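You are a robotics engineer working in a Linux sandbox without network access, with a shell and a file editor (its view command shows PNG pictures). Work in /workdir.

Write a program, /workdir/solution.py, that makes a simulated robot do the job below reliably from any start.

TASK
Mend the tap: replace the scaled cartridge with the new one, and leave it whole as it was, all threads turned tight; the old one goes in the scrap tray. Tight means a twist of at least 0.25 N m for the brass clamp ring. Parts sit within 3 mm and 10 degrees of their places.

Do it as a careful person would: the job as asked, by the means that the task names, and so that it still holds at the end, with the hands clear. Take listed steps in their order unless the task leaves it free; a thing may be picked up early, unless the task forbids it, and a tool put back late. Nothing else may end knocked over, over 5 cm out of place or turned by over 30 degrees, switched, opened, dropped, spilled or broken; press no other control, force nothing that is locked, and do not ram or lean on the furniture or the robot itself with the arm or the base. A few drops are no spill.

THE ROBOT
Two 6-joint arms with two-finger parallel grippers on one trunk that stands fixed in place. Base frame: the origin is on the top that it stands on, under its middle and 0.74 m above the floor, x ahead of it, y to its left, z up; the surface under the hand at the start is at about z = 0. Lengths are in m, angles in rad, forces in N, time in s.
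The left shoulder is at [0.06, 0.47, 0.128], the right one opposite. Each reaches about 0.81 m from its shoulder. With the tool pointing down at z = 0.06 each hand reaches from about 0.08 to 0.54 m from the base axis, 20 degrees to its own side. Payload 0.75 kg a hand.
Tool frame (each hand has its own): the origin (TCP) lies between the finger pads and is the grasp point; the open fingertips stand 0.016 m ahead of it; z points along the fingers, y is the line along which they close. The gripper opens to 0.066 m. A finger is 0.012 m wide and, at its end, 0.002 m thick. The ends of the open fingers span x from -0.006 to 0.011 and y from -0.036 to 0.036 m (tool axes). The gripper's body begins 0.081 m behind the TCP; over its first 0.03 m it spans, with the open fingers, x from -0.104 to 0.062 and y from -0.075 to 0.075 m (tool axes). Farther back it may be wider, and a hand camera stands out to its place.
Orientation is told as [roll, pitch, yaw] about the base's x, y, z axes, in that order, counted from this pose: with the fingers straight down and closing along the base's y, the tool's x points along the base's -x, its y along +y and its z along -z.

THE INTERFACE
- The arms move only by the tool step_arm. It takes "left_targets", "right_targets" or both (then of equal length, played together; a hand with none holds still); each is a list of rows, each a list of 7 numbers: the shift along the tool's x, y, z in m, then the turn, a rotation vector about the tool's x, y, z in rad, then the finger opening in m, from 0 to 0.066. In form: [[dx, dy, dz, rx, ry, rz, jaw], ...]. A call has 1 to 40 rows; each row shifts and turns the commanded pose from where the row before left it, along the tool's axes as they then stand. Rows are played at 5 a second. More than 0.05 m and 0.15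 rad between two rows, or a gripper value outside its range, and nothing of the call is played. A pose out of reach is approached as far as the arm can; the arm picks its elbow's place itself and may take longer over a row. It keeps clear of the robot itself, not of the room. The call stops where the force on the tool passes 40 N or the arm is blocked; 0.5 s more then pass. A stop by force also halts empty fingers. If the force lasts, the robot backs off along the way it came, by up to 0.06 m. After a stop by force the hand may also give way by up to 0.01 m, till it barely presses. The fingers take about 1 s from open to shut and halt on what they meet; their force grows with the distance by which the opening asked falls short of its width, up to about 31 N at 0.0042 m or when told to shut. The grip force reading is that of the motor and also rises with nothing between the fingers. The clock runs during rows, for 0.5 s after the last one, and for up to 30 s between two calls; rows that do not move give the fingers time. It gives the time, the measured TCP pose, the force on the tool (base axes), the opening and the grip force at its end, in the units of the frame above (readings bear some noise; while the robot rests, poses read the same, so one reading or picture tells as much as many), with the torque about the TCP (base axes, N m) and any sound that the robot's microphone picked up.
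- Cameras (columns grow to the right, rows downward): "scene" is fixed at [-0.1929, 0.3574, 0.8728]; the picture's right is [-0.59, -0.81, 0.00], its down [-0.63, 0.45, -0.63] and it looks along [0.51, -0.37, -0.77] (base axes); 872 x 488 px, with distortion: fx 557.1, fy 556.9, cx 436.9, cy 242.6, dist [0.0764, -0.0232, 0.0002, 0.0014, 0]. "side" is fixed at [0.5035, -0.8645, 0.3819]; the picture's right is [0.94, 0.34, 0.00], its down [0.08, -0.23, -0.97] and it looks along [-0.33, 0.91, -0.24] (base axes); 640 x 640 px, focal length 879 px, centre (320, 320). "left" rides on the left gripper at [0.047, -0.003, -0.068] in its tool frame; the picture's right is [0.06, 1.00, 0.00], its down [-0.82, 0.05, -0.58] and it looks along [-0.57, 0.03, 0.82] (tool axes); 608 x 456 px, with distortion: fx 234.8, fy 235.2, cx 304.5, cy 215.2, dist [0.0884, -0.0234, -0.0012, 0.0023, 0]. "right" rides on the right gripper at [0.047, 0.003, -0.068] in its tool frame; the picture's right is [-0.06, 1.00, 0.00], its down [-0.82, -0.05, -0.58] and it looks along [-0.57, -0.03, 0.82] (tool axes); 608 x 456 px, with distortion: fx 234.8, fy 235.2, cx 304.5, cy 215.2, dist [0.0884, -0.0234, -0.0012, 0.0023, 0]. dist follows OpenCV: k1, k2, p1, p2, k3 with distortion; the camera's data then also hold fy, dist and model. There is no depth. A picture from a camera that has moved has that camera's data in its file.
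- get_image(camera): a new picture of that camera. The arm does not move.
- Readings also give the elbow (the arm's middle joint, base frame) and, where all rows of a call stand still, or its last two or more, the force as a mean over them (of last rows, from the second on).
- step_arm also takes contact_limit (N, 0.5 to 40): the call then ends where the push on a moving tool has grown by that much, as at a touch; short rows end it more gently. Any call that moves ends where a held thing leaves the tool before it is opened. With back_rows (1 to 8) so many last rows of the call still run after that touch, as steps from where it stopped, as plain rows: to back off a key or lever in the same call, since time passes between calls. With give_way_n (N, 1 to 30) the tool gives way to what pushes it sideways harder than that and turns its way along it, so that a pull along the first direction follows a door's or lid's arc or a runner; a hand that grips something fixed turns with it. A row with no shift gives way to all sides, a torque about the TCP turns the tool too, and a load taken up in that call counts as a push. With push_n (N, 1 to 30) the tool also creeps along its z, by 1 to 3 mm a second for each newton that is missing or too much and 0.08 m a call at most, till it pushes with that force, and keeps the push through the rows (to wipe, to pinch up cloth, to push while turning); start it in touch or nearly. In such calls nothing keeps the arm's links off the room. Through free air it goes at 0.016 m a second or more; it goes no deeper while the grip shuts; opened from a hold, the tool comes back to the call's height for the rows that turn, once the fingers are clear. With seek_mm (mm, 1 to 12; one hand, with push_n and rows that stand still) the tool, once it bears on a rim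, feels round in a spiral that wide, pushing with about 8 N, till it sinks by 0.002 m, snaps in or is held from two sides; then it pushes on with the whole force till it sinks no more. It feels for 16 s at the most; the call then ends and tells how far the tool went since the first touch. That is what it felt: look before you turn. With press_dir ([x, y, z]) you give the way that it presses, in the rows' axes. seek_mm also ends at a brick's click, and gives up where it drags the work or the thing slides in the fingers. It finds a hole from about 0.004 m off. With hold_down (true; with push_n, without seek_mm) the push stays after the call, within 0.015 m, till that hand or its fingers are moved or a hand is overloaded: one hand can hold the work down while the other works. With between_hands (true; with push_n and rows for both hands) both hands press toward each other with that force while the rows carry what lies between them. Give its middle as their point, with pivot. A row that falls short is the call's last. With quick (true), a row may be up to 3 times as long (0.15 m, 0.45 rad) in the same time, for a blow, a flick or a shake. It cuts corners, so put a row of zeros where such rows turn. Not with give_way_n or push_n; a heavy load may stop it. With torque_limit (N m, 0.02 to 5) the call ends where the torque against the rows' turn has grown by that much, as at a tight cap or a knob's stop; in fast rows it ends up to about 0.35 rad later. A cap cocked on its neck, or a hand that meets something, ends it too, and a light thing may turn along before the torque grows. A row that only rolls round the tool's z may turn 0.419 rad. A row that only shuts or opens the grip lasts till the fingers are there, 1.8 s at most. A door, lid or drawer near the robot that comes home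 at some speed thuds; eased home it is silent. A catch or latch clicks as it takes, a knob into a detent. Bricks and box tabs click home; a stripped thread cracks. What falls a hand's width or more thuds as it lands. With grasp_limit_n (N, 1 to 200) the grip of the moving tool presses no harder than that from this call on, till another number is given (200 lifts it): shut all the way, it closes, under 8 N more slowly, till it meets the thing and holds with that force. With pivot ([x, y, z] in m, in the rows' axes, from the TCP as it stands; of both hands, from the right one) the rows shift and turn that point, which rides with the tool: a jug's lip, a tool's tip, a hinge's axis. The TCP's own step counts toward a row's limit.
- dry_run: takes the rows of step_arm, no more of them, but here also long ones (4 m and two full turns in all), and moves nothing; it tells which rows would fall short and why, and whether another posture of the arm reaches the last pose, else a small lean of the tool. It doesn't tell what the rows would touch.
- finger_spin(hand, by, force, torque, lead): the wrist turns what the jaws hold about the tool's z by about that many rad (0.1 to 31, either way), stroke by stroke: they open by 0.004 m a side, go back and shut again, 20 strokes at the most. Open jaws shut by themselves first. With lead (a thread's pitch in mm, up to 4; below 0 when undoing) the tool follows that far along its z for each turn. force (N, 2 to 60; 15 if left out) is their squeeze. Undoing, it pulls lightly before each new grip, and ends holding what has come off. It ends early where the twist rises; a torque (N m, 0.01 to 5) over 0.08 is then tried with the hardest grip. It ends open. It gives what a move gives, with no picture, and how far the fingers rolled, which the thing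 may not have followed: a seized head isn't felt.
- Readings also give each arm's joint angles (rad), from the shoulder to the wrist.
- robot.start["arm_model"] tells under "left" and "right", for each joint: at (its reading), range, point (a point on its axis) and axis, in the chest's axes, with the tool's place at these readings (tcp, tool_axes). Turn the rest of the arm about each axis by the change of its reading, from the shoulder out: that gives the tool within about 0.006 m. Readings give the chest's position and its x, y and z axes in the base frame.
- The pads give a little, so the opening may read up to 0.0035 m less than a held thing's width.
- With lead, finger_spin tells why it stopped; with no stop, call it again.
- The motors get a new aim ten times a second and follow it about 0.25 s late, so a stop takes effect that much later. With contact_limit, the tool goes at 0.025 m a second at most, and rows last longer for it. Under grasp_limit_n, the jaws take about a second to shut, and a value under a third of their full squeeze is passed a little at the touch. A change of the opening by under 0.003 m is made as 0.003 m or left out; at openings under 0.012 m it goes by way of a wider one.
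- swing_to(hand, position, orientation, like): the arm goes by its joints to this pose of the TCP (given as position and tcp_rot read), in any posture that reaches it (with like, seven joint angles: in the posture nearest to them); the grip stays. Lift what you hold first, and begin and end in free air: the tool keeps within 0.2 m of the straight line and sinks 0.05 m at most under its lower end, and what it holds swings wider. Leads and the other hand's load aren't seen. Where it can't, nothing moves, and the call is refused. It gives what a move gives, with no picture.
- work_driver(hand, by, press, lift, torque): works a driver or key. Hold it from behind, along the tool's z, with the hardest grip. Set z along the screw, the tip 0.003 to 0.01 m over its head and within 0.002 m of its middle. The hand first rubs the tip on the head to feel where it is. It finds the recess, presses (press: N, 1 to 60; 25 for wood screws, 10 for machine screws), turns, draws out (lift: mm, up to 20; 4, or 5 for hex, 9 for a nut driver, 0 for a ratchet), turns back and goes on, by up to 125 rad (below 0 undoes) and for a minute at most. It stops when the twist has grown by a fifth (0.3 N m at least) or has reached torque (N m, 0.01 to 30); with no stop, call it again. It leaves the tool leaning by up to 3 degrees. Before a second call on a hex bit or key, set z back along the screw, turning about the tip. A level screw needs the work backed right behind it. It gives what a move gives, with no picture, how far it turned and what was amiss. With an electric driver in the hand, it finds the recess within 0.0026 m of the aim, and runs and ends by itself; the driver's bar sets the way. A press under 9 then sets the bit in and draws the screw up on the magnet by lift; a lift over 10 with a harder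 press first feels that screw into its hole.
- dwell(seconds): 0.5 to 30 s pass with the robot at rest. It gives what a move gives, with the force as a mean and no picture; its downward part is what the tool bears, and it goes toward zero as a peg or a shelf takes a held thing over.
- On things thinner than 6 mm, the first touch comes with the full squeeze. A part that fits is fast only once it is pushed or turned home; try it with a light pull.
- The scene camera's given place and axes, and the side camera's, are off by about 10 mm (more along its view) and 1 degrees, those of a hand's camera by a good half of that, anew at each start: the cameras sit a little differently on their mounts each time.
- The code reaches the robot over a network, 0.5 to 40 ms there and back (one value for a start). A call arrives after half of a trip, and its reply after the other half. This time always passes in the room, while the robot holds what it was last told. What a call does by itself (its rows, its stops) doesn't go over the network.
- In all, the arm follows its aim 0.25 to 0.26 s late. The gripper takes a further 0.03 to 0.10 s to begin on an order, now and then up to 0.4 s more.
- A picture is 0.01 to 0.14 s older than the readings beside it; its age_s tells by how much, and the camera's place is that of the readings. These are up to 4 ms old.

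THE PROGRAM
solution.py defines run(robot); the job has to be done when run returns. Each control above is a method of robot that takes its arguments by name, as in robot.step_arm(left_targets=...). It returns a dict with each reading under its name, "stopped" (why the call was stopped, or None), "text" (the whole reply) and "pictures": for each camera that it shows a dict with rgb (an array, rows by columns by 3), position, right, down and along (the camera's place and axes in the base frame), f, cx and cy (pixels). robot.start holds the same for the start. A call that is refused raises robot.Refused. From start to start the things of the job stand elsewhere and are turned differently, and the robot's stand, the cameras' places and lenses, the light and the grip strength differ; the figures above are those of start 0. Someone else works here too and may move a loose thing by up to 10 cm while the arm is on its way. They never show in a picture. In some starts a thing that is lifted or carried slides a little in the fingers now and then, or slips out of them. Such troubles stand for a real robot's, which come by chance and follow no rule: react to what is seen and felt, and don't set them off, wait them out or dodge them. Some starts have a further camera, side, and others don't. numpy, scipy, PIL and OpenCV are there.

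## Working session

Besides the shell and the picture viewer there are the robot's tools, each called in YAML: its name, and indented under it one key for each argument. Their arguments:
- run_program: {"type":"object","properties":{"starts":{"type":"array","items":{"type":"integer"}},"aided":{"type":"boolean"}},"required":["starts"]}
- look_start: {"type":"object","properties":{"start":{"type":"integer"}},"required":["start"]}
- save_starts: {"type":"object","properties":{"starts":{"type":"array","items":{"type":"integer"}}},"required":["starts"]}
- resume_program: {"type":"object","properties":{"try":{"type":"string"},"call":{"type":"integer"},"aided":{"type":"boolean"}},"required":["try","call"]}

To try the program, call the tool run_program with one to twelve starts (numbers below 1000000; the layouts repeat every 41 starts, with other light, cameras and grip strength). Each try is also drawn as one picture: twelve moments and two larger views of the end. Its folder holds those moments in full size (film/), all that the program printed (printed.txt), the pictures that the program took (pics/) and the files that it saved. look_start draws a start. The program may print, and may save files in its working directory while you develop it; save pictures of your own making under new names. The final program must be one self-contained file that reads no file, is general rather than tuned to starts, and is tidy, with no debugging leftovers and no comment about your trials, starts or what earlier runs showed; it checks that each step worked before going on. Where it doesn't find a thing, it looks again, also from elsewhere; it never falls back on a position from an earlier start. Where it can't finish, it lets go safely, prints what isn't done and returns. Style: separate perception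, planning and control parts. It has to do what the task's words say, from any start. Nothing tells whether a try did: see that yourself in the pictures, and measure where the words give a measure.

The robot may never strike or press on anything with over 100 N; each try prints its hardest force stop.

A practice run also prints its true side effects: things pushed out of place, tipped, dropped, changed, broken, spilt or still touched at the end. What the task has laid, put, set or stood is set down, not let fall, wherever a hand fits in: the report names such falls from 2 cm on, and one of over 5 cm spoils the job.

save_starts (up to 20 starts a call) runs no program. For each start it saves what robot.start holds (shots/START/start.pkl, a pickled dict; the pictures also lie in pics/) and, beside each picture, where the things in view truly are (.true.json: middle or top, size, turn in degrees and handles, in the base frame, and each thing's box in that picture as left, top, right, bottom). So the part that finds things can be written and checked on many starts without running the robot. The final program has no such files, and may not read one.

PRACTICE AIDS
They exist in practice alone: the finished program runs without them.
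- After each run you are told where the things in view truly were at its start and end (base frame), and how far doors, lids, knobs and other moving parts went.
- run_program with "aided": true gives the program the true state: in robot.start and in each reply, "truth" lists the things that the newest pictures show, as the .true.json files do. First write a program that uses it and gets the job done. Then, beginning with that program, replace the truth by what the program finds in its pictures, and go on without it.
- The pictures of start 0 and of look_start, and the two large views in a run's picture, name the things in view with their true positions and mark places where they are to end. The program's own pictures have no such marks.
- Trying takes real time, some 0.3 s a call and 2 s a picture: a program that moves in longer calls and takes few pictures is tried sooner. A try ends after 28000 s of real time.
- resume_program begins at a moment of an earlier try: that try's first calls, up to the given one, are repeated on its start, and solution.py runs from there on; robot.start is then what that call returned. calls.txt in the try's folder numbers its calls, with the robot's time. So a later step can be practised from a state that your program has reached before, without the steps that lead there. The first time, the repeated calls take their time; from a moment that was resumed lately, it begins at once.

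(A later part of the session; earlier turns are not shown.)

```bash
cd /workdir && cat src/4*
```

```text
# ---------------------------------------------------------------------------------------------
# Planning
# ---------------------------------------------------------------------------------------------

ROW_TIME = 0.2
LEAST_BEND = 0.3                                  # of the elbow
JOINT_MARGIN = 6 * DEG
TRUNK, SHOULDER = 0.03, 0.09                      # their radii
MEETING = np.array([0.22, 0, 0.3])                # where one hand passes a part to the other
LOW_TRAVEL = 0.085                                # above any loose thing


def in_reach(kinematics, pose, bend=LEAST_BEND):
    joints = kinematics.inverse(pose)
    low, high = kinematics.limits.T
    return (joints[2] > bend and abs(joints[3]) < 110 * DEG and joints[4] > 20 * DEG
            and np.all((joints > low + JOINT_MARGIN) & (joints < high - JOINT_MARGIN)))


def outward(kinematics, point):
    """The level direction from the shoulder to the point."""
    return unit((point - kinematics.shoulder) * [1, 1, 0])


def hand_pose(kinematics, point, lean=0.0, roll=0.0, sideways=0.0, in_tool=(0, 0, 0)):
    """The tool's pose with a point of its own frame at the given point.

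    The fingers point down, leaning away from the shoulder and sideways, and the wrist is rolled
    anticlockwise from its middle.
    """
    out = outward(kinematics, point)
    axes = (rotation(np.arctan2(out[1], out[0]) * Z) @ rotation(sideways * X) @ rotation(-lean * Y)
            @ rotation(roll * Z) @ HAND_DOWN[:3, :3])
    return frame(point - axes @ in_tool, axes)


def leaned_into_reach(kinematics, pose, point=None, bend=LEAST_BEND):
    """The pose, leaned outward about a point no more than the arm needs to reach it."""
    point = pose[:3, 3] if point is None else point
    axis = np.cross(outward(kinematics, point), Z)
    for lean in np.arange(0, 80, 2) * DEG:
        leaned = turn(axis * lean, point) @ pose
        if kinematics.inverse(leaned)[2] > bend:
            return leaned
    raise Trouble('a place is out of reach')


def path_between(kinematics, start, end, speed):
    """Joint angles, row by row, along a straight line; the wrist rolls within its range."""
    first, last = (kinematics.forward(np.r_[joints[:5], 0]) for joints in (start, end))
    step = twist_of(inverse(first) @ last)
    count = int(max(norm(step[:3]) / (speed * ROW_TIME), (norm(step[3:]) + abs(end[5] - start[5])) / 0.11)) + 1
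    even = np.arange(1, count + 1) / count
    shares = (even + even**2 * (3 - 2 * even)) / 2
    return [np.r_[kinematics.inverse(between(first, last, share))[:5], start[5] + share * (end[5] - start[5])]
            for share in shares]


def rest_pose(kinematics):
    return next(vantage_points(kinematics, 0))


def vantage_points(kinematics, attempt):
    """Poses high over the arm's half of the table; other ones for each attempt."""
    side = np.sign(kinematics.shoulder[1])
    for y, lean, roll in ((0.42, 0, 0), (0.42, 0, 110), (0.42, 0, -110), (0.17, 0, -110), (0.17, 25, 0), (0.17, 0, 110)):
        point = np.array([0.255 - 0.03 * attempt, side * (y + 0.03 * attempt), 0.32])
        yield leaned_into_reach(kinematics, hand_pose(kinematics, point, lean * DEG, side * (roll + 25 * attempt) * DEG))


def views_of_tap(kinematics, tap, attempt):
    """Poses from which the camera sees the lever's dots and the plate, with the wrist well varied."""
    point = transform(tap, 0.11 * Z)
    for lean, sideways, roll in DEG * np.array([
            (0, 0, -120), (15, 0, -60), (10, 18, -20), (0, 0, 20), (10, -18, 60), (0, 0, 110), (20, 10, 145),
            (15, 15, 80), (-10, -10, 0), (10, -15, -40), (10, 15, -90), (15, -10, -145),
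            (20, -15, 120), (0, 10, 45), (20, 5, -110), (0, -10, -75)]):
        pose = hand_pose(kinematics, point, lean, roll * (1 - 0.1 * attempt), sideways, in_tool=MM * np.array([12, 0, 135]))
        yield leaned_into_reach(kinematics, pose, point, bend=0.45)


def views_of(kinematics, relief, point, distance, twist=0.0):
    """Three poses with the point in clear view beyond the fingertips, from different sides."""
    for roll in np.array([-110, 0, 110]) * DEG + twist:
        for extra in np.arange(0, 0.25, 0.015):
            pose = hand_pose(kinematics, point, roll=roll, in_tool=(0.01, 0, distance + extra))
            pose = leaned_into_reach(kinematics, pose, point)
            if relief.gap(kinematics, pose, hand_skin(OPEN), wide=True) > 0.015:
                yield pose
                break


def backed_off(kinematics, tool, distance=45 * MM):
    return leaned_into_reach(kinematics, tool @ frame(-distance * Z))


def peeking(kinematics, relief, tool, height):
    """The tool raised and set aside, so that the camera sees past its load to the place below."""
    for shift in (45 * MM, 30 * MM, 15 * MM, 0):
        pose = leaned_into_reach(kinematics, frame(height * Z - shift * unit(tool[:3, 0] * [1, 1, 0])) @ tool)
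        if relief.gap(kinematics, pose, hand_skin(OPEN), wide=True) > 0.005:
            break
    return pose


class Relief:
    """How high each cell of the table is built up; unknown things are taken to rise steeply."""

    def __init__(self, bench, leave_out=None):
        heights = np.where(norm(GRID) < TRUNK, 1, np.minimum(1.7 * depth_in(~bench.clear), 0.27))
        for shoulder in bench.shoulders:
            heights[norm((GRID - shoulder)[..., :2]) < SHOULDER] = 0.27
        for thing in bench.things:
            if thing.pose is not None and thing is not leave_out:
                points = transform(thing.pose, thing.skin)
                np.maximum.at(heights, cells_of(points), points[:, 2])
        self.exact = cv2.morphologyEx(heights, cv2.MORPH_CLOSE, None)
        self.wide, self.snags = widened(self.exact, 12 * MM), bench.snags

    def gap(self, kinematics, tool, points, wide=False):
        """How far the forearm and these points of the tool frame stay above everything."""
        joints = kinematics.chain(kinematics.inverse(tool))[1]
        points = np.vstack([transform(tool, points), np.linspace(joints[2], joints[4], 20) - 0.05 * Z])
        return np.min(points[:, 2] - (self.wide if wide else self.exact)[cells_of(points)])


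def route(kinematics, relief, start, goal, points):
    """The corners of a way up, across and down that keeps these points of the tool frame clear."""
    def poses_between(first, last):
        joints = path_between(kinematics, kinematics.inverse(first), kinematics.inverse(last), 0.08)
        return [first, *map(kinematics.forward, joints)]

    def clear(pose):
        return transform(pose, points)[:, 2].min() > LOW_TRAVEL and relief.gap(kinematics, pose, points, wide=True) > 0.012

    for detour, height in product((0, 0.05, 0.1), max(start[2, 3], goal[2, 3]) + np.arange(0, 0.32, 0.01)):
        corners = [leaned_into_reach(kinematics, raised(pose, height - pose[2, 3])) for pose in (start, goal)]
        if detour:
            straight = poses_between(*corners)
            corners.insert(1, leaned_into_reach(kinematics, frame(detour * X) @ straight[len(straight) // 2]))
        if all(clear(pose) for leg in zip(corners, corners[1:]) for pose in poses_between(*leg)):
            return [*corners, goal]
    raise Trouble('there is no clear way')


class Grip(namedtuple('Grip', 'cost pose width')):
    """The tool's pose in a part's frame, and the part's width between the fingers."""

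    @property
    def opening(self):
        return min(OPEN, self.width + 18 * MM)

    @property
    def skin(self):
        return hand_skin(self.opening)


# A goal is a pose for a part with its cost; a plan adds the grip and all the costs of the way.
Goal = namedtuple('Goal', 'cost pose')
Plan = namedtuple('Plan', 'cost grip pose')


def cheapest(options):
    return min(options, key=lambda option: option.cost, default=Plan(np.inf, None, None))


def grips_round(part, site, width, cost):
    """The grips that close along the y axis of a frame in the part."""
    for pitch in np.arange(-180, 180, 10) * DEG:
        pose = site @ turn(pitch * Y) @ HAND_DOWN @ frame(-PINCH)
        x, y, z = transform(inverse(pose), part.skin).T
        bulge = np.abs(y[(np.abs(x - PINCH[0]) < 11 * MM) & (z < 17 * MM)]).max() - width / 2
        if bulge < 4 * MM and z.min() > -55 * MM:
            yield Grip(cost + (bulge > 0.5 * MM) + 8 * max(x.max() - part.radius, 0) + 3 * np.abs(y).max(), pose, width)


@cache
def body_grips(part, hold):
    return [grip for azimuth in np.arange(0, 360, 15) * DEG
            for grip in grips_round(part, upright(hold * Z, azimuth), 2 * part.radius, 0)]


@cache
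def all_grips(part, hold):
    return body_grips(part, hold) + [grip for site, width in part.handle for grip in grips_round(part, site, width, 2)]


def slant(tool):
    """The cost of the tool's lean; it counts double where the fingers do not close level."""
    return (lean_of(tool @ HAND_DOWN)**2 + tool[2, 1]**2) / (30 * DEG)**2


def strain(kinematics, relief, tool, points):
    """The cost of holding the tool there; it is infinite out of reach or too close to something."""
    if not (in_reach(kinematics, tool) and in_reach(kinematics, raised(tool, 35 * MM))
            and relief.gap(kinematics, tool, points) > 1.5 * MM):
        return np.inf
    snags = sum(norm(twist_of(inverse(tool) @ snag) * np.repeat([25, 1], 3)) < 0.5 for snag in relief.snags)
    cramped = relief.gap(kinematics, tool, points, wide=True) < 0
    return slant(tool) + 0.06 * kinematics.inverse(tool)[5]**2 + 0.5 * cramped + snags


def plan_delivery(kinematics, relief, grip, goals, bound=np.inf):
    """The cheapest goal for a part in this grip, if any costs less than the bound."""
    best = Plan(bound, None, None)
    for cost, pose in goals:
        if cost + slant(pose @ grip.pose) < min(best.cost, 20):
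            best = cheapest([best, Plan(cost + strain(kinematics, relief, pose @ grip.pose, grip.skin), grip, pose)])
    return best


def plan_transfer(kinematics, relief, part, grips, goals, most_lean=60 * DEG):
    """The cheapest grip that takes the part from where it is to one of the goals."""
    best = cheapest([])
    for grip in sorted(grips, key=lambda grip: grip.cost + slant(part.pose @ grip.pose)):
        if grip.cost + slant(part.pose @ grip.pose) >= min(best.cost, 7):
            break
        ends = [goal for goal in goals if lean_of(goal.pose @ grip.pose @ HAND_DOWN) <= most_lean]
        cost = grip.cost + strain(kinematics, relief, part.pose @ grip.pose, grip.skin) if ends else np.inf
        if cost < best.cost:
            plan = plan_delivery(kinematics, relief, grip, ends, best.cost - cost)
            best = best if plan.grip is None else plan._replace(cost=cost + plan.cost)
    return best


def plan_handover(giver, taker, part, held):
    """A pose in mid-air at which the taker gets a grip on the part that can stand it up."""
    hand, across = KDTree(transform(held.pose, held.skin)), unit(taker.shoulder - giver.shoulder)
    best = cheapest([])
    for grip in body_grips(part, part.table_hold):
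        cost = grip.cost + slant(part.rests[0] @ grip.pose)
        if cost > 3 or hand.query(transform(grip.pose, grip.skin))[0].min() < 9 * MM:
            continue
        facing = Rotation.align_vectors([across], [(held.pose - grip.pose)[:3, 2]])[0].as_matrix()
        for spin in np.arange(0, 360, 15) * DEG:
            pose = frame(MEETING, rotation(spin * across) @ facing) @ frame(-part.middle)
            hands = (giver, pose @ held.pose), (taker, pose @ grip.pose)
            total = cost + 0.15 * sum(slant(tool) for _, tool in hands)
            if total < best.cost and all(in_reach(arm, tool @ frame(-back * Z)) for arm, tool in hands for back in (0, 0.1)):
                best = Plan(total, grip, pose)
    return best


def spun_round(point, pose):
    return [upright(point, yaw) @ pose for yaw in np.arange(0, 360, 30) * DEG]


def parking_goals(kinematics, relief, part, rests, wish):
    """Ways to lay the part on the table with room all round it, close to a wished place."""
    room, span = depth_in(relief.exact < 2 * MM), norm((GRID - kinematics.shoulder)[..., :2])
    handy = (span > 0.22) & (span < 0.52) & (GRID[..., 0] > 0.08) & (norm(GRID) > 0.18)
    costs = np.where(handy, 40 * np.maximum(0.085 - room, 0) + 4 * norm(GRID - wish), np.inf)
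    goals = []
    for _ in range(4):
        cell = np.unravel_index(np.argmin(costs), costs.shape)
        goals += [Goal(costs[cell] + 6 * (rank > 0), pose)
                  for rank, rest in enumerate(rests) for pose in spun_round(GRID[cell], rest)
                  if room[cells_of(transform(pose, part.skin))].min() > 0.02]
        costs[norm(GRID - GRID[cell]) < 0.05] = np.inf
    return goals


def hops():
    """Level offsets at which to try a fit, the nearest first."""
    yield np.zeros(3)
    for radius, count in ((1.4 * MM, 6), (2.8 * MM, 10)):
        for angle in np.arange(count) * 2 * np.pi / count:
            yield radius * rotation(angle * Z) @ X
```

```bash
cd /workdir && head -c 29000 src/5*
```

```text
# ---------------------------------------------------------------------------------------------
# Control
# ---------------------------------------------------------------------------------------------

Shot = namedtuple('Shot', 'data reading opening')


class Arm:
    """One arm with its gripper and camera, steered by its true joint angles.

    A joint's true angle is its reading plus an offset. The command has to lead the reading by a
    bias, which bears the weight, and by a trail in the way the joint moves, which overcomes its
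    friction. Both are learnt on the go.
    """
    STIFFNESS = np.array([43, 265, 227, 10, 37, 10.4])          # N m per rad
    TRAILS = DEG * np.array([0.13, 1.0, 0.45, 0.12, 0.3, 0.3])

    def __init__(self, robot, side):
        start = robot.start
        self.robot, self.side = robot, side
        self.kinematics = Kinematics(start['arm_model'][side], frame_of_axes(start['chest position'], start['chest axes']))
        self.offsets, self.biases, self.trails = np.zeros(6), np.zeros(6), self.TRAILS
        self.jaw, self.table_colour, self.heard = OPEN, None, ''
        self.load, self.grasp = None, None        # the part in the fingers and its pose in the tool frame
        self._read(start)
        camera = start['pictures'][side]
        self.mount = inverse(self.read_pose) @ frame_of_axes(
            camera['position'], [camera[key] for key in ('right', 'down', 'along')])
        self._command_anew()

    @property
    def joints(self):
        return self.reading + self.offsets

    @property
    def pose(self):
        return self.kinematics.forward(self.joints)

    @property
    def points(self):
        """Points all over the hand and its load, in the tool frame."""
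        return np.vstack([hand_skin(OPEN), *([transform(self.grasp, self.load.skin)] if self.load else [])])

    def tool_for(self, pose):
        """The tool's pose that brings its load to this pose."""
        return pose @ inverse(self.grasp)

    def shoot(self):
        return Shot(self.robot.get_image(camera=self.side)['pictures'][self.side], self.reading, self.opening)

    def picture(self, shot):
        tool = self.kinematics.forward(shot.reading + self.offsets)
        picture = Picture(shot.data, tool @ self.mount, self.table_colour)
        picture.blank_fingers(tool, shot.opening)
        return picture

    def look(self):
        return self.picture(self.shoot())

    def _read(self, reply):
        axes = Rotation.from_euler('xyz', reply[self.side + '_tcp_rot']).as_matrix()
        self.read_pose = frame(reply[self.side + '_position'], axes @ HAND_DOWN[:3, :3])
        self.reading = self.kinematics.inverse(self.read_pose)
        self.opening, self.twist = reply[self.side + '_width'], reply[self.side + '_moment'][2]
        self.heard += reply.get('heard') or ''
        if self.load:
            self.load.pose = self.pose @ self.grasp
        return reply

    def _command_anew(self):
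        """Makes the commanded pose known again; rows only tell how it changes."""
        self.command, self.biases = self.read_pose, self.biases * [0, 1, 0, 0, 0, 0]
        angles = Rotation.from_matrix((self.command @ HAND_DOWN)[:3, :3]).as_euler('xyz')
        with suppress(self.robot.Refused):
            self._read(self.robot.swing_to(hand=self.side, position=self.command[:3, 3].tolist(),
                                           orientation=angles.tolist()))

    def _rows(self, start, poses):
        rows = []
        for pose in poses:
            step = twist_of(inverse(start) @ pose)
            only_rolls = norm(step[[0, 1, 3, 4]]) < 1e-9
            count = int(max(norm(step[:3]) / 0.049, norm(step[3:]) / (0.41 if only_rolls else 0.149))) + 1
            stages = [between(start, pose, k / count) for k in range(count + 1)]
            rows += [[*twist_of(inverse(a) @ b).round(9).tolist(), float(self.jaw)] for a, b in zip(stages, stages[1:])]
            start = pose
        return rows

    def _play(self, poses, **options):
        """Commands these poses, a row each, and tells whether all were played."""
        rows, self.command = self._rows(self.command, poses), poses[-1]
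        for first in range(0, len(rows), 40):
            reply = self._read(self.robot.step_arm(**{self.side + '_targets': rows[first:first + 40]}, **options))
            if reply['stopped'] or 'out of reach' in reply['text'] or self._lost_load():
                self._command_anew()
                if self._lost_load() or self.load and 'left the tool' in (reply['stopped'] or ''):
                    part, self.load = self.load, None
                    part.doubt = NEARBY
                    raise Trouble(f'the {part.name} slipped out of the fingers')
                return False
        return True

    def _lost_load(self):
        return self.load and not self._spans(self.load)

    def _spans(self, part):
        return -5 * MM < self.opening - 2 * part.radius < 6 * MM

    def _follow(self, path, force=np.zeros(3), slack=0.25 * MM):
        """Follows a path of true joint angles, pressing with a force on what it meets.

        A joint with no more to do than the slack is left to its friction. Gives the way each
        joint was last driven, or None if the arm was stopped.
        """
        least = slack / np.maximum(norm(self.kinematics.levers(path[-1])), 0.08)
        idle = np.all(np.abs(np.array(path) - self.joints) < least, axis=0)
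        here, senses, commands = self.joints, np.zeros(6), []
        for joints in path:
            joints = np.where(idle, self.joints, joints)
            moves = np.abs(joints - here) > 0.2 * least
            senses, here = np.where(moves, np.sign(joints - here), senses), np.where(moves, joints, here)
            load = self.kinematics.levers(joints) @ force / self.STIFFNESS
            commands.append(self.kinematics.forward(joints - self.offsets + self.biases + senses * self.trails + load))
        return senses if self._play(commands + commands[-1:]) else None

    def move(self, pose, speed=0.15, **options):
        """Goes straight to the pose through free air, and learns from where it ends."""
        start = self.joints
        senses = self._follow(path_between(self.kinematics, start, self.kinematics.inverse(pose), speed), **options)
        if senses is None:
            raise Trouble(f'the {self.side} arm was stopped on its way')
        surprise = self.kinematics.inverse(self.command) - self.reading - self.biases - senses * self.trails
        surprise = np.clip(surprise * np.abs(senses), -DEG, DEG)
        self.biases = self.biases + 0.45 * surprise
        growth = 0.1 * senses * surprise * (np.abs(self.joints - start) > DEG)
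        self.trails = np.clip(self.trails + growth, 0.6 * self.TRAILS, 1.5 * self.TRAILS)

    def settle(self, pose, within=0.8 * MM, tries=5):
        """Goes to the pose through free air and corrects till it is there; its height matters less."""
        for _ in range(tries):
            miss = twist_of(inverse(pose) @ self.pose)[3:] * 0.05, (self.pose - pose)[:3, 3] * [1, 1, 0.4]
            if max(map(norm, miss)) < within:
                return
            self.move(pose, 0.08, slack=0.6 * within)

    def press(self, pose, force=np.zeros(3), speed=0.03):
        """Goes toward the pose and ends up pressing with the force, if something is in the way."""
        self._follow(path_between(self.kinematics, self.joints, self.kinematics.inverse(pose), speed), force)

    def relax(self):
        """Stops pressing and leaves all joints to their friction."""
        self._follow([self.joints])

    def drive(self, goal, most):
        """Goes straight up or down to the goal, pressing ever harder where it sticks, up to a force.

        It ends at a snap. Tells whether it got there.
        """
        sense, force, self.heard = np.sign((goal - self.pose)[2, 3]), 0, ''
        left = abs((goal - self.pose)[2, 3])
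        while left > 0.7 * MM and force <= most and 'snap' not in self.heard:
            self.press(raised(goal, -sense * max(left - 4 * MM, -MM)), sense * force * Z)
            before, left = left, sense * (goal - self.pose)[2, 3]
            force += 4 * (before - left < MM)
        return left <= 0.7 * MM or 'snap' in self.heard

    def pinch(self, part):
        """Shuts the fingers on the part."""
        self.relax()
        self._grip(0)
        if not self._spans(part):
            part.doubt = CLOSE
            raise Trouble(f'the fingers missed the {part.name}')

    def hold(self, part):
        """Takes the part up as the load; the fingers bring it to their middle."""
        self.pinch(part)
        grasp = inverse(self.pose) @ part.pose
        self.load, self.grasp = part, frame(-transform(grasp, part.middle)[1] * Y) @ grasp

    def let_go(self, opening):
        self.load = None
        self.relax()
        self._grip(opening)

    def _grip(self, opening):
        self.jaw = opening
        self._play([self.command] * 2)

    def roll(self, angle, rise=0.0, step=0.4, **options):
        """Rolls the wrist alone, anticlockwise as seen from behind, while it draws back by the rise."""
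        count = int(abs(angle) / step) + 1
        return self._play([self.command @ upright(-rise * share * Z, -angle * share)
                           for share in np.arange(1, count + 1) / count], **options)


class Team:
    """The two arms. One keeps out of the way while the other works."""

    def __init__(self, robot, bench):
        self.bench, self.arms = bench, [Arm(robot, 'left'), Arm(robot, 'right')]

    def nearest(self, point):
        return min(self.arms, key=lambda arm: norm(point - arm.kinematics.shoulder))

    def go(self, arm, pose):
        """Takes the arm to the pose, over whatever is in the way."""
        for other in self.arms:
            if other is not arm:
                self.rest(other)
        self._travel(arm, pose)

    def rest(self, arm):
        pose = rest_pose(arm.kinematics)
        if norm((pose - arm.pose)[:3, 3]) > 0.04:
            self._travel(arm, pose)

    def _travel(self, arm, pose):
        for corner in route(arm.kinematics, Relief(self.bench, arm.load), arm.pose, pose, arm.points):
            step = twist_of(inverse(arm.pose) @ corner)
            if norm(step[:3]) + 0.1 * norm(step[3:]) > 3 * MM:
                arm.move(corner, 0.15 if norm(step[:3]) > 0.1 else 0.08)


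class Scout:
    """Takes the cameras round and keeps the beliefs about the bench up to date."""
    WORK_AREA = (GRID[..., 0] > 0.03) & (GRID[..., 0] < 0.52) & (np.abs(GRID[..., 1]) < 0.58)
    FOUND = 0.25                                  # the least score of a true fit

    def __init__(self, team):
        self.team, self.bench, self.surveys, self.searches = team, team.bench, 0, 0

    def survey(self):
        """Looks over the table, calibrates the arms on the tap and finds the other things."""
        bench, arms = self.bench, self.team.arms
        shots = self._look_over_table()
        for arm in arms:
            arm.table_colour = find_table_colour([shot.data for shot in shots[arm]])
            mount, score = find_mount([shot.data for shot in shots[arm]], arm.mount, arm.table_colour)
            if score < 0.6:
                raise Trouble(f'the {arm.side} camera does not make out its fingers')
            arm.mount = mount
        fit = best_of(sight_tap(arm.picture(shot)) for arm in arms for shot in shots[arm])
        if fit.score < 0.45:
            raise Trouble('the tap is not to be seen')
        taps = [self._calibrate(arm, levelled(fit.pose, DOTS_ON_TAP), shots[arm]) for arm in arms]
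        angles, taps, miss = align([arm.kinematics for arm in arms], taps)
        if miss > 8:
            raise Trouble('the arms see the tap in different places')
        for arm, angle in zip(arms, angles):
            arm.offsets[0] += angle
        bench.put_whole_tap(between(*taps, 0.5))
        pictures = [arm.picture(shot).without(WHOLE_TAP[1:], bench.tap.pose) for arm in arms for shot in shots[arm]]
        for thing in (bench.tray, bench.board, bench.new):
            fit = rummage(pictures, thing, self.WORK_AREA)
            if fit.score > self.FOUND:
                thing.pose, thing.doubt = fit.pose, CLOSE
        bench.clear = clear_table(pictures, [thing for thing in bench.things if thing.pose is not None])

    def _look_over_table(self):
        shots = {arm: [] for arm in self.team.arms}
        for arm in self.team.arms:
            for pose in vantage_points(arm.kinematics, self.surveys % 3):
                self.team.go(arm, pose)
                shots[arm].append(arm.shoot())
        self.surveys += 1
        return shots

    def _calibrate(self, arm, tap, shots):
        """Sets the arm's offsets and gives the tap's pose as it sees it. Adds its shots to the others."""
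        sightings = []
        for index, pose in enumerate(views_of_dots(arm.kinematics, transform(tap, DOTS_ON_TAP))):
            if index == 0:
                self.team.go(arm, pose)
            elif index < 7 or len(sightings) < 6:
                arm.move(pose)
            else:
                break
            shots.append(arm.shoot())
            picture = arm.picture(shots[-1])
            fit = sight_tap(picture)
            if fit.score > 0.5:
                sightings.append(sighting(arm.reading, picture, fit))
        if len(sightings) >= 5:
            offsets, mount, tap, agreeing = calibrate(arm.kinematics, arm.mount, sightings, tap)
            if agreeing >= 5:
                arm.offsets, arm.mount = offsets, mount
                return tap
        raise Trouble(f'the {arm.side} arm could not be calibrated')

    def check(self, arm, thing):
        """Looks whether a thing is where it is believed to be, and corrects the belief."""
        bench, picture = self.bench, self.look_past_load(arm)
        thing = bench.tap if thing in bench.riders else thing
        fit = refit_tap([picture], bench) if thing is bench.tap else refit_thing([picture], thing)
        if fit.score < self.FOUND:
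            thing.doubt = max(thing.doubt, CLOSE)
            raise Trouble(f'the {thing.name} is not where it was')
        bench.move(thing, fit.pose)

    def look_past_load(self, arm):
        """A picture without the load, whose place in the fingers is checked on the way."""
        picture, part = arm.look(), arm.load
        if not part:
            return picture
        part.pose = refit_held(picture, part, arm.pose).pose
        arm.grasp = inverse(arm.pose) @ part.pose
        return picture.without(part.shape, part.pose)

    def find(self, thing):
        """Makes sure of a thing's pose, searching ever wider for it."""
        for doubt in (CLOSE, NEARBY, NEARBY, FAR, ANYWHERE):
            if 0 < thing.doubt <= doubt and (doubt == CLOSE or self._search(thing, doubt)):
                self._study(thing)
        if thing.doubt:
            raise Trouble(f'the {thing.name} is not to be found')

    def _look_round(self, point, distance):
        arm, pictures = self.team.nearest(point), []
        self.searches += 1
        for pose in views_of(arm.kinematics, Relief(self.bench), point, distance, (0, 0.7, -0.7)[self.searches % 3]):
            arm.jaw = OPEN
            self.team.go(arm, pose)
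            pictures.append(arm.look())
        return pictures

    def _search(self, thing, doubt):
        if doubt == ANYWHERE:
            pictures = [arm.picture(shot) for arm, shots in self._look_over_table().items() for shot in shots]
            region = self.WORK_AREA
        else:
            place = thing.centre * [1, 1, 0]
            pictures, region = self._look_round(place, 0.2 + 0.4 * doubt), norm(GRID - place) < doubt
        fit = rummage(pictures, thing, region)
        if fit.score > self.FOUND:
            self.bench.move(thing, fit.pose)
        return fit.score > self.FOUND

    def _study(self, thing):
        bench = self.bench
        if thing in bench.parts:
            fit = study(self._look_round(thing.centre, 0.075), thing)
        else:
            pictures = self._look_round(thing.centre, 0.14)
            fit = refit_tap(pictures, bench) if thing is bench.tap else refit_thing(pictures, thing)
        if fit.score > self.FOUND:
            bench.move(thing, fit.pose)
            thing.doubt = 0


class Fitter:
    """The handiwork. Each public method can be begun again after trouble."""
    HARDEST = 20                                  # N, for pulling and pushing
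    SWEEP = 162 * DEG                             # the wrist's roll to either side in a stroke
    RISE = 1.5 * MM * SWEEP / np.pi               # of the clamp ring in a stroke

    def __init__(self, scout):
        self.scout, self.team, self.bench = scout, scout.team, scout.bench

    def park(self, part):
        """Takes the part and lays it on the table, standing if it can."""
        self.scout.find(part)
        relief = Relief(self.bench, part)
        hold = part.tap_hold if part in self.bench.riders else part.table_hold
        arm = self._take(part, {arm: plan_transfer(arm.kinematics, relief, part, hold, self._parking(arm, relief, part))
                                for arm in self.team.arms})
        if not arm:
            part.doubt = CLOSE
            raise Trouble(f'the {part.name} cannot be gripped where it is')
        self._put_aside(arm)

    def take_ring_off(self):
        self.scout.find(self.bench.ring)
        if self.bench.ring in self.bench.riders:
            self._unscrew()
        self.park(self.bench.ring)

    def scrap(self, part):
        """Stands the part in the tray."""
        tray = self.bench.tray

        def goals():
            return [Goal(0, pose) for pose in spun_round(tray.pose[:3, 3] + TRAY_FLOOR * Z, part.rests[0])]

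        if tray.doubt > CLOSE:
            self.scout.find(tray)
        arm = self._fetch(part, goals, 60 * DEG)
        goal = self._deliver(arm, goals())
        self.scout.check(arm, tray)
        self._set_down(arm, upright(tray.pose[:3, 3] * [1, 1, 0] + TRAY_FLOOR * Z, yaw_of(goal)))

    def fit(self, part):
        """Slides the part onto the tap and presses it home."""
        arm, aim = self._slide_on(part)
        for twist in np.array([0, 4, -4, 8, -8, 12, -12]) * DEG:
            arm.drive(raised(turn(twist * Z, part.centre) @ aim, -2 * MM), self.HARDEST)
            if 'snap' in arm.heard or (arm.pose - aim)[2, 3] < 1.5 * MM:
                break
        self._leave_on_tap(arm)

    def fit_ring(self):
        ring = self.bench.ring
        if ring not in self.bench.riders:
            arm, aim = self._slide_on(ring)
            arm.drive(aim, 0)
            self._leave_on_tap(arm)
        self._screw_down()

    def recover(self):
        """Leaves the hands empty, without letting anything fall if that can be helped."""
        for arm in self.team.arms:
            part = arm.load
            if part and self._engaged(part):
                self._leave_on_tap(arm)
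            elif part:
                self._put_aside(arm)
            elif arm.jaw == 0:
                arm.let_go(OPEN)

    def _engaged(self, part):
        offset = (inverse(self.bench.seat(part)) @ part.pose)[:3, 3]
        return norm(offset[:2]) < 6 * MM and offset[2] < part.entry - 2 * MM

    def _parking(self, arm, relief, part):
        tap = self.bench.tap.pose[:3, 3]
        user = self.team.arms[1] if part is self.bench.old else self.team.nearest(tap)
        return parking_goals(arm.kinematics, relief, part, tap - 0.18 * outward(user.kinematics, tap))

    def _fetch(self, part, goals, most_lean):
        """Takes the part in a grip that suits a goal, standing it up first if need be. Gives the arm."""
        for _ in range(4):
            self.scout.find(self.bench.tap)
            self.scout.find(part)
            relief = Relief(self.bench, part)
            arm = self._take(part, {arm: plan_transfer(arm.kinematics, relief, part, part.tap_hold, goals(), most_lean)
                                    for arm in self.team.arms})
            if arm:
                return arm
            self.park(part)
        raise Trouble(f'no grip on the {part.name} suits its goal')

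    def _take(self, part, plans):
        """Grips the part by the cheapest of the arms' plans and pulls it off the tap. Gives the arm."""
        arm = min(plans, key=lambda arm: plans[arm].cost)
        grip = plans[arm].grip
        if grip is None:
            return None
        arm.jaw = part.opening
        self.team.go(arm, backed_off(arm.kinematics, part.pose @ grip))
        for _ in range(2):
            self.scout.check(arm, part)
            arm.settle(part.pose @ grip)
        arm.hold(part)
        if part in self.bench.riders:
            self.bench.riders.remove(part)
            height = (part.pose - self.bench.seat(part))[2, 3]
            if not arm.drive(raised(arm.pose, max(part.entry - height, 0) + 5 * MM), self.HARDEST + 4):
                raise Trouble(f'the {part.name} does not come off')
        return arm

    def _deliver(self, arm, goals):
        """Carries the load to where the camera sees the cheapest goal, and gives that goal's pose."""
        part, relief = arm.load, Relief(self.bench, arm.load)
        goal = plan_delivery(arm.kinematics, relief, part, inverse(arm.grasp), goals).pose
        if goal is None:
            raise Trouble(f'there is no place to put the {part.name}')
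        self.team.go(arm, peeking(arm.kinematics, relief, arm.tool_for(goal), LOW_TRAVEL + 5 * MM))
        return goal

    def _put_aside(self, arm):
        part = arm.load
        goal = self._deliver(arm, self._parking(arm, Relief(self.bench, part), part))
        self.scout.look_past_load(arm)
        self._set_down(arm, goal)

    def _set_down(self, arm, goal):
        part, tool = arm.load, arm.tool_for(goal)
        arm.move(leaned_into_reach(arm.kinematics, raised(tool, LOW_TRAVEL)))
        arm.settle(raised(tool, 8 * MM), within=1.5 * MM)
        arm.press(raised(tool, -2 * MM))
        arm.let_go(part.opening)
        part.pose = frame((part.pose - goal)[:3, 3] * [1, 1, 0]) @ goal
        arm.move(backed_off(arm.kinematics, arm.pose), 0.08)
        self.scout.check(arm, part)

    def _slide_on(self, part):
        """Brings the part well onto the tap. Gives the arm and the tool's pose with the part home."""
        bench = self.bench
        arm = self._fetch(part, lambda: [Goal(0, bench.seat(part))], 22 * DEG)
        clear = max(solid.vertices[:, 2].max() for solid in bench.tap_shape()) - part.seat[2, 3] + 15 * MM
        self.team.go(arm, peeking(arm.kinematics, Relief(bench, part), arm.tool_for(bench.seat(part)), clear))
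        self.scout.check(arm, bench.tap)
        home = arm.tool_for(bench.seat(part))
        arm.move(leaned_into_reach(arm.kinematics, raised(home, clear)), 0.08)
        for hop in hops():
            aim = frame(hop) @ home
            arm.settle(raised(aim, part.entry + 4 * MM))
            if arm.drive(raised(aim, part.well_on), part.drag):
                return arm, aim
        arm.move(raised(home, part.entry + 4 * MM), 0.05)
        raise Trouble(f'the {part.name} does not go on')

    def _leave_on_tap(self, arm):
        part = arm.load
        arm.relax()
        arm.let_go(part.opening)
        part.pose = raised(self.bench.seat(part), max((part.pose - self.bench.seat(part))[2, 3], 0))
        self.bench.riders.append(part)
        arm.move(backed_off(arm.kinematics, arm.pose), 0.08)
        self.scout.check(arm, part)

    def _ring_pose(self, arm, roll):
        ring = self.bench.ring
        return hand_pose(arm.kinematics, transform(ring.pose, ring.tap_hold * Z), roll=roll, in_tool=PINCH[2] * Z)

    def _reach_ring(self, roll):
        self.scout.find(self.bench.tap)
        arm = self.team.nearest(self.bench.tap.centre)
        arm.jaw = OPEN
        self.team.go(arm, backed_off(arm.kinematics, self._ring_pose(arm, roll)))
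        for _ in range(2):
            self.scout.check(arm, self.bench.tap)
            arm.settle(self._ring_pose(arm, roll))
        return arm

    def _regrip_ring(self, arm, roll):
        """Opens the fingers, rolls the wrist back and pinches the ring again."""
        if arm.jaw == 0:
            arm.let_go(OPEN)
            arm.roll(roll + arm.reading[5])
            arm.settle(self._ring_pose(arm, roll))
        arm.pinch(self.bench.ring)

    def _unscrew(self):
        ring, arm = self.bench.ring, self._reach_ring(-self.SWEEP)
        for _ in range(8):
            self._regrip_ring(arm, -self.SWEEP)
            arm.roll(2 * self.SWEEP, self.RISE)
            ring.pose = raised(ring.pose, min(self.RISE, 4.5 * MM - (ring.pose - self.bench.seat(ring))[2, 3]))
            grip = arm.pose
            arm.press(raised(grip, 4 * MM), 2 * Z)
            free = (arm.pose - grip)[2, 3] > 2.5 * MM
            arm.press(grip)
            if free:
                arm.let_go(OPEN)
                return
        raise Trouble('the clamp ring does not come loose')

    def _screw_down(self):
        ring, arm = self.bench.ring, self._reach_ring(self.SWEEP)
        for _ in range(8):
            self._regrip_ring(arm, self.SWEEP)
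            arm.press(raised(arm.pose, -MM), -3 * Z)
            snug = not arm.roll(-2 * self.SWEEP, -self.RISE, step=0.1, torque_limit=0.25)
            ring.pose = raised(ring.pose, -min(self.RISE, (ring.pose - self.bench.seat(ring))[2, 3]))
            if snug:
                break
        else:
            raise Trouble('the clamp ring does not take the thread')
        ring.pose = self.bench.seat(ring)
        self._tighten(arm)

    def _tighten(self, arm):
        self._regrip_ring(arm, 0)
        for _ in range(10):
            arm.roll(-1.5 * DEG)
            if arm.twist > 0.6:
                arm.let_go(OPEN)
                return
        raise Trouble('the clamp ring does not get tight')
```

```bash
cd /workdir && tail -c +29001 src/5*; cat src/6*; cat dev/trace.py dev/dbg.py dev/b.sh dev/mk.py
```

```text
# ---------------------------------------------------------------------------------------------
# The job
# ---------------------------------------------------------------------------------------------

ATTEMPTS = 5


def persist(step, fitter, refusal):
    """Carries out a step, beginning it again after trouble. Tells whether it came off."""
    for _ in range(ATTEMPTS):
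        try:
            fitter.recover()
            step()
            return True
        except (Trouble, refusal) as trouble:
            print(f'Trouble: {trouble}.')
    return False


def run(robot):
    bench = Bench()
    team = Team(robot, bench)
    scout = Scout(team)
    fitter = Fitter(scout)
    steps = [('survey the table', scout.survey),
             ('take off the lever', lambda: fitter.park(bench.lever)),
             ('take off the dome', lambda: fitter.park(bench.dome)),
             ('take off the clamp ring', fitter.take_ring_off),
             ('put the scaled cartridge in the scrap tray', lambda: fitter.scrap(bench.old)),
             ('fit the new cartridge', lambda: fitter.fit(bench.new)),
             ('screw the clamp ring tight', fitter.fit_ring),
             ('fit the dome', lambda: fitter.fit(bench.dome)),
             ('fit the lever', lambda: fitter.fit(bench.lever))]
    while steps and persist(steps[0][1], fitter, robot.Refused):
        del steps[0]
    persist(lambda: [team.rest(arm) for arm in team.arms], fitter, robot.Refused)
    print('Not done: ' + '; '.join(name for name, _ in steps) + '.' if steps else 'The tap is mended.')


# ---- development tracing ----
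import pickle, time, os, builtins
class Spy:
    def __init__(s, robot, replay=None, n=0):
        s.robot = robot; s.Refused = robot.Refused; s.log = []; s.truth = {}; s.replay = []; s.start = robot.start
        if replay:
            old = pickle.load(open(replay + '/log.pkl', 'rb')); s.start = old[0][2]; s.replay = old[1:n + 1]
        s.last = {}; s.keep('start', {}, s.start)
    def keep(s, name, args, r):
        if isinstance(r, dict):
            if name == 'step_arm' or name == 'swing_to': r = {k: v for k, v in r.items() if k != 'pictures'}
            s.last.update(r)
            for t in r.get('truth') or []: s.truth[t['name']] = dict(t, at=len(s.log))
        s.log.append((name, args, r))
    def __getattr__(s, name):
        def call(**args):
            if s.replay:
                n, a, r = s.replay.pop(0); assert n == name, (n, name, len(s.log))
            else:
                try: r = getattr(s.robot, name)(**args)
                except s.Refused as e: r = str(e)
            s.keep(name, args, r)
            if isinstance(r, str): say('REFUSED', name, r); raise s.Refused(r)
            if r.get('stopped') or 'out of reach' in r.get('text', ''): say('STOP', name, (r.get('stopped') or '')[:90], [l[:150] for l in r['text'].split('\n') if 'reach' in l])
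            if r.get('heard'): say('HEARD', r['heard'])
            return r
        return call
    def save(s): pickle.dump(s.log, open('log.pkl', 'wb'))
SPY = [None]; DEPTH = [0]; G = {}; RESUME = ()
def say(*a):
    with open('dev.txt', 'a') as f: builtins.print('#%d' % (len(SPY[0].log) - 1), ' ' * DEPTH[0], *a, file=f)
def print(*a): builtins.print('#%d' % (len(SPY[0].log) - 1), *a); say('PRINT', *a)
NAMES = {'tap': 'spare basin tap', 'scrap tray': 'scrap tray', 'board': 'cartridge board', 'lever': 'chrome lever', 'dome': 'chrome dome', 'clamp ring': 'brass clamp ring', 'scaled cartridge': 'scaled cartridge', 'new cartridge': 'new cartridge'}
def tr(thing, pose=None):
    t = SPY[0].truth.get(NAMES[thing.name]); pose = thing.pose if pose is None else pose
    if not t or pose is None: return ''
    c = transform(pose, (thing.skin.min(0) + thing.skin.max(0)) / 2) if thing.name != 'tap' else transform(pose, np.array([0, -0.02, 0.055]))
    return '| true@%d %s d=%s yaw %s tilt %s' % (t['at'], t['centre'], ((c - t['centre']) * 1000).round().astype(int), t.get('yaw'), t.get('tilt'))
def show(a):
    return a.name if isinstance(a, Thing) else a.side if isinstance(a, Arm) else '%.4g' % a if isinstance(a, (int, float)) else '.'
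def wrap(cls, name, after=None, enter=True):
    f = getattr(cls, name)
    def g(s, *a, **k):
        if enter: say(name, *map(show, a), 't=%d' % SPY[0].last['time'])
        DEPTH[0] += 1
        try: r = f(s, *a, **k)
        finally: DEPTH[0] -= 1
        if after: after(s, r, *a, **k)
        return r
    setattr(cls, name, g)
for n in 'park take_ring_off scrap fit fit_ring _put_aside _set_down _slide_on _leave_on_tap _unscrew _screw_down _tighten'.split(): wrap(Fitter, n)
for n in '_search _study'.split(): wrap(Scout, n)
_take = Fitter._take
def take(s, part, plans):
    say('take', part.name, *['%s %.2f lean %d roll %d' % (a.side, p.cost, np.degrees(lean_of(part.pose @ p.grip @ HAND_DOWN)), np.degrees(a.kinematics.inverse(part.pose @ p.grip)[5])) for a, p in plans.items() if p.grip is not None])
    return _take(s, part, plans)
Fitter._take = take
def rel(a):
    b = G['bench']; return 'in tap ' + fmt(inverse(b.seat(a.load)) @ a.load.pose) if a.load else 'z %.1f' % (a.pose[2, 3] * 1000)
wrap(Arm, 'press', lambda a, r, pose, force=np.zeros(3), **k: say(' press F=%g' % force[2], rel(a), 'w', a.opening, 'Fz', SPY[0].last[a.side + '_ft_force'][2]), False)
wrap(Arm, 'roll', lambda a, r, angle, *x, **k: say(' roll %.1f' % np.degrees(angle), 'at %.1f' % np.degrees(a.reading[5]), 'M', a.twist, rel(a), 'w', a.opening), False)
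wrap(Arm, 'pinch', lambda a, r, part: say(' pinch', part.name, a.opening, 'force', SPY[0].last[a.side + '_finger_force']), False)
wrap(Scout, '_calibrate', lambda s, r, arm, *a: say('calibrated', arm.side, np.degrees(arm.offsets).round(1), len(a[1]) - 6, 'views', tr(s.bench.tap, r)), False)
def snap(name, pictures, shape, pose):
    if SPY[0].replay: return
    ims = [overlay(p, [(shape, pose, (0, 0, 255))], True, 360) for p in pictures[:4]]
    if ims: cv2.imwrite('%03d_%s.jpg' % (len(SPY[0].log) - 1, name.replace(' ', '_')), np.hstack(ims))
def wrapf(name, thing_of):
    f = globals()[name]
    def g(pictures, *a, **k):
        thing = thing_of(*a); t0 = time.process_time(); fit = f(pictures, *a, **k)
        d = '' if thing.pose is None else 'moved %s yaw %.1f tilt %.1f' % (((transform(fit.pose, thing.middle) - thing.centre) * 1000).round(1), np.degrees(yaw_of(inverse(thing.pose) @ fit.pose)), np.degrees(lean_of(inverse(thing.pose) @ fit.pose)))
        say(' ' + name, thing.name, '%.2f' % fit.score, d, 'lean %.1f yaw %.1f' % (np.degrees(lean_of(fit.pose)), np.degrees(yaw_of(fit.pose))), tr(thing, fit.pose), '%.1fs' % (time.process_time() - t0))
        P = [pictures] if isinstance(pictures, Picture) else pictures
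        snap(name + '_' + thing.name, nearest_showing(P, transform(fit.pose, thing.middle)) if len(P) > 3 else P, G['bench'].tap_shape() if name == 'refit_tap' else thing.shape, fit.pose)
        return fit
    globals()[name] = g
wrapf('refit_tap', lambda b: b.tap)
for n in 'refit_thing refit_held study rummage'.split(): wrapf(n, lambda thing, *a: thing)
wrap(Bench, '__init__', lambda b, r: G.update(bench=b), False)
wrap(Team, '__init__', lambda b, r, *a: G.update(team=b), False)
_run = run
def run(robot):
    spy = SPY[0] = Spy(robot, *RESUME)
    try: _run(spy)
    except Exception:
        import traceback; say(traceback.format_exc()); builtins.print(traceback.format_exc()[-600:])
    finally: spy.save()
np.set_printoptions(precision=4, suppress=True, linewidth=200)
def overlay(picture, items, zoom=None, size=480, tracer=None):
    """items: (shape, pose, colour); returns BGR image"""
    im = np.clip(picture.colours * 190, 0, 255).astype(np.uint8)[..., ::-1].copy()
    im[picture.free == 0] = im[picture.free == 0] * 0.8 + np.array([25, 0, 0])
    allp = []
    for shape, pose, col in items:
        tr = finger_outline if isinstance(shape, float) else outline_of
        o = tr(shape, transform(inverse(pose), picture.eye)); allp.append((picture.project(transform(pose, o.points)), col))
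    x0 = y0 = 0; k = 1
    if zoom:
        P = allp[-1][0]; P = P[(P[:, 0] > 0) & (P[:, 0] < 608) & (P[:, 1] > 0) & (P[:, 1] < 456)] if zoom is True else np.array(zoom)
        if len(P) == 0: P = np.array([[0, 0], [607, 455]])
        c = (P.min(0) + P.max(0)) / 2; r = max(np.ptp(P, axis=0).max() / 2 + 14, 30); k = size / (2 * r); x0, y0 = c - r
        im = cv2.warpAffine(im, np.array([[k, 0, -k * x0], [0, k, -k * y0]]), (size, size), flags=cv2.INTER_CUBIC)
    for P, col in allp:
        for u in (P - [x0, y0]) * k:
            if np.abs(u).max() < 5000: cv2.circle(im, tuple(np.int32(np.round(u * 8))), 9, col, -1, cv2.LINE_AA, 3)
    return im
def fmt(T):
    return '[%s mm, lean %s, yaw %.1f]' % ((T[:3, 3] * 1000).round(1), np.degrees(np.arcsin(T[:2, 2])).round(1), np.degrees(yaw_of(T)))
def tws(T):
    v = twist_of(T); return '%s mm %s deg' % ((v[:3] * 1000).round(1), np.degrees(v[3:]).round(2))
def locate(pictures, shape, guess, belief, widest=6 * MM, keep=4): return Matcher(pictures, shape, guess, belief).fit(widest, keep)
#!/bin/bash
# build the traced program; extra files are appended
cd /workdir && python dev/mk.py src/6_task.py dev/dbg.py dev/trace.py "$@"
#!/usr/bin/env python
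"""mk.py [extra files]: solution.py = src/1..5 + given files (default src/6_task.py)"""
import sys,glob
extra=sys.argv[1:] or ['/workdir/src/6_task.py']
s=''.join(open(f).read() for f in sorted(glob.glob('/workdir/src/[1-5]_*.py'))+extra)
compile(s,'solution.py','exec'); open('/workdir/solution.py','w').write(s); print(len(s.split('\n')),'lines')
```

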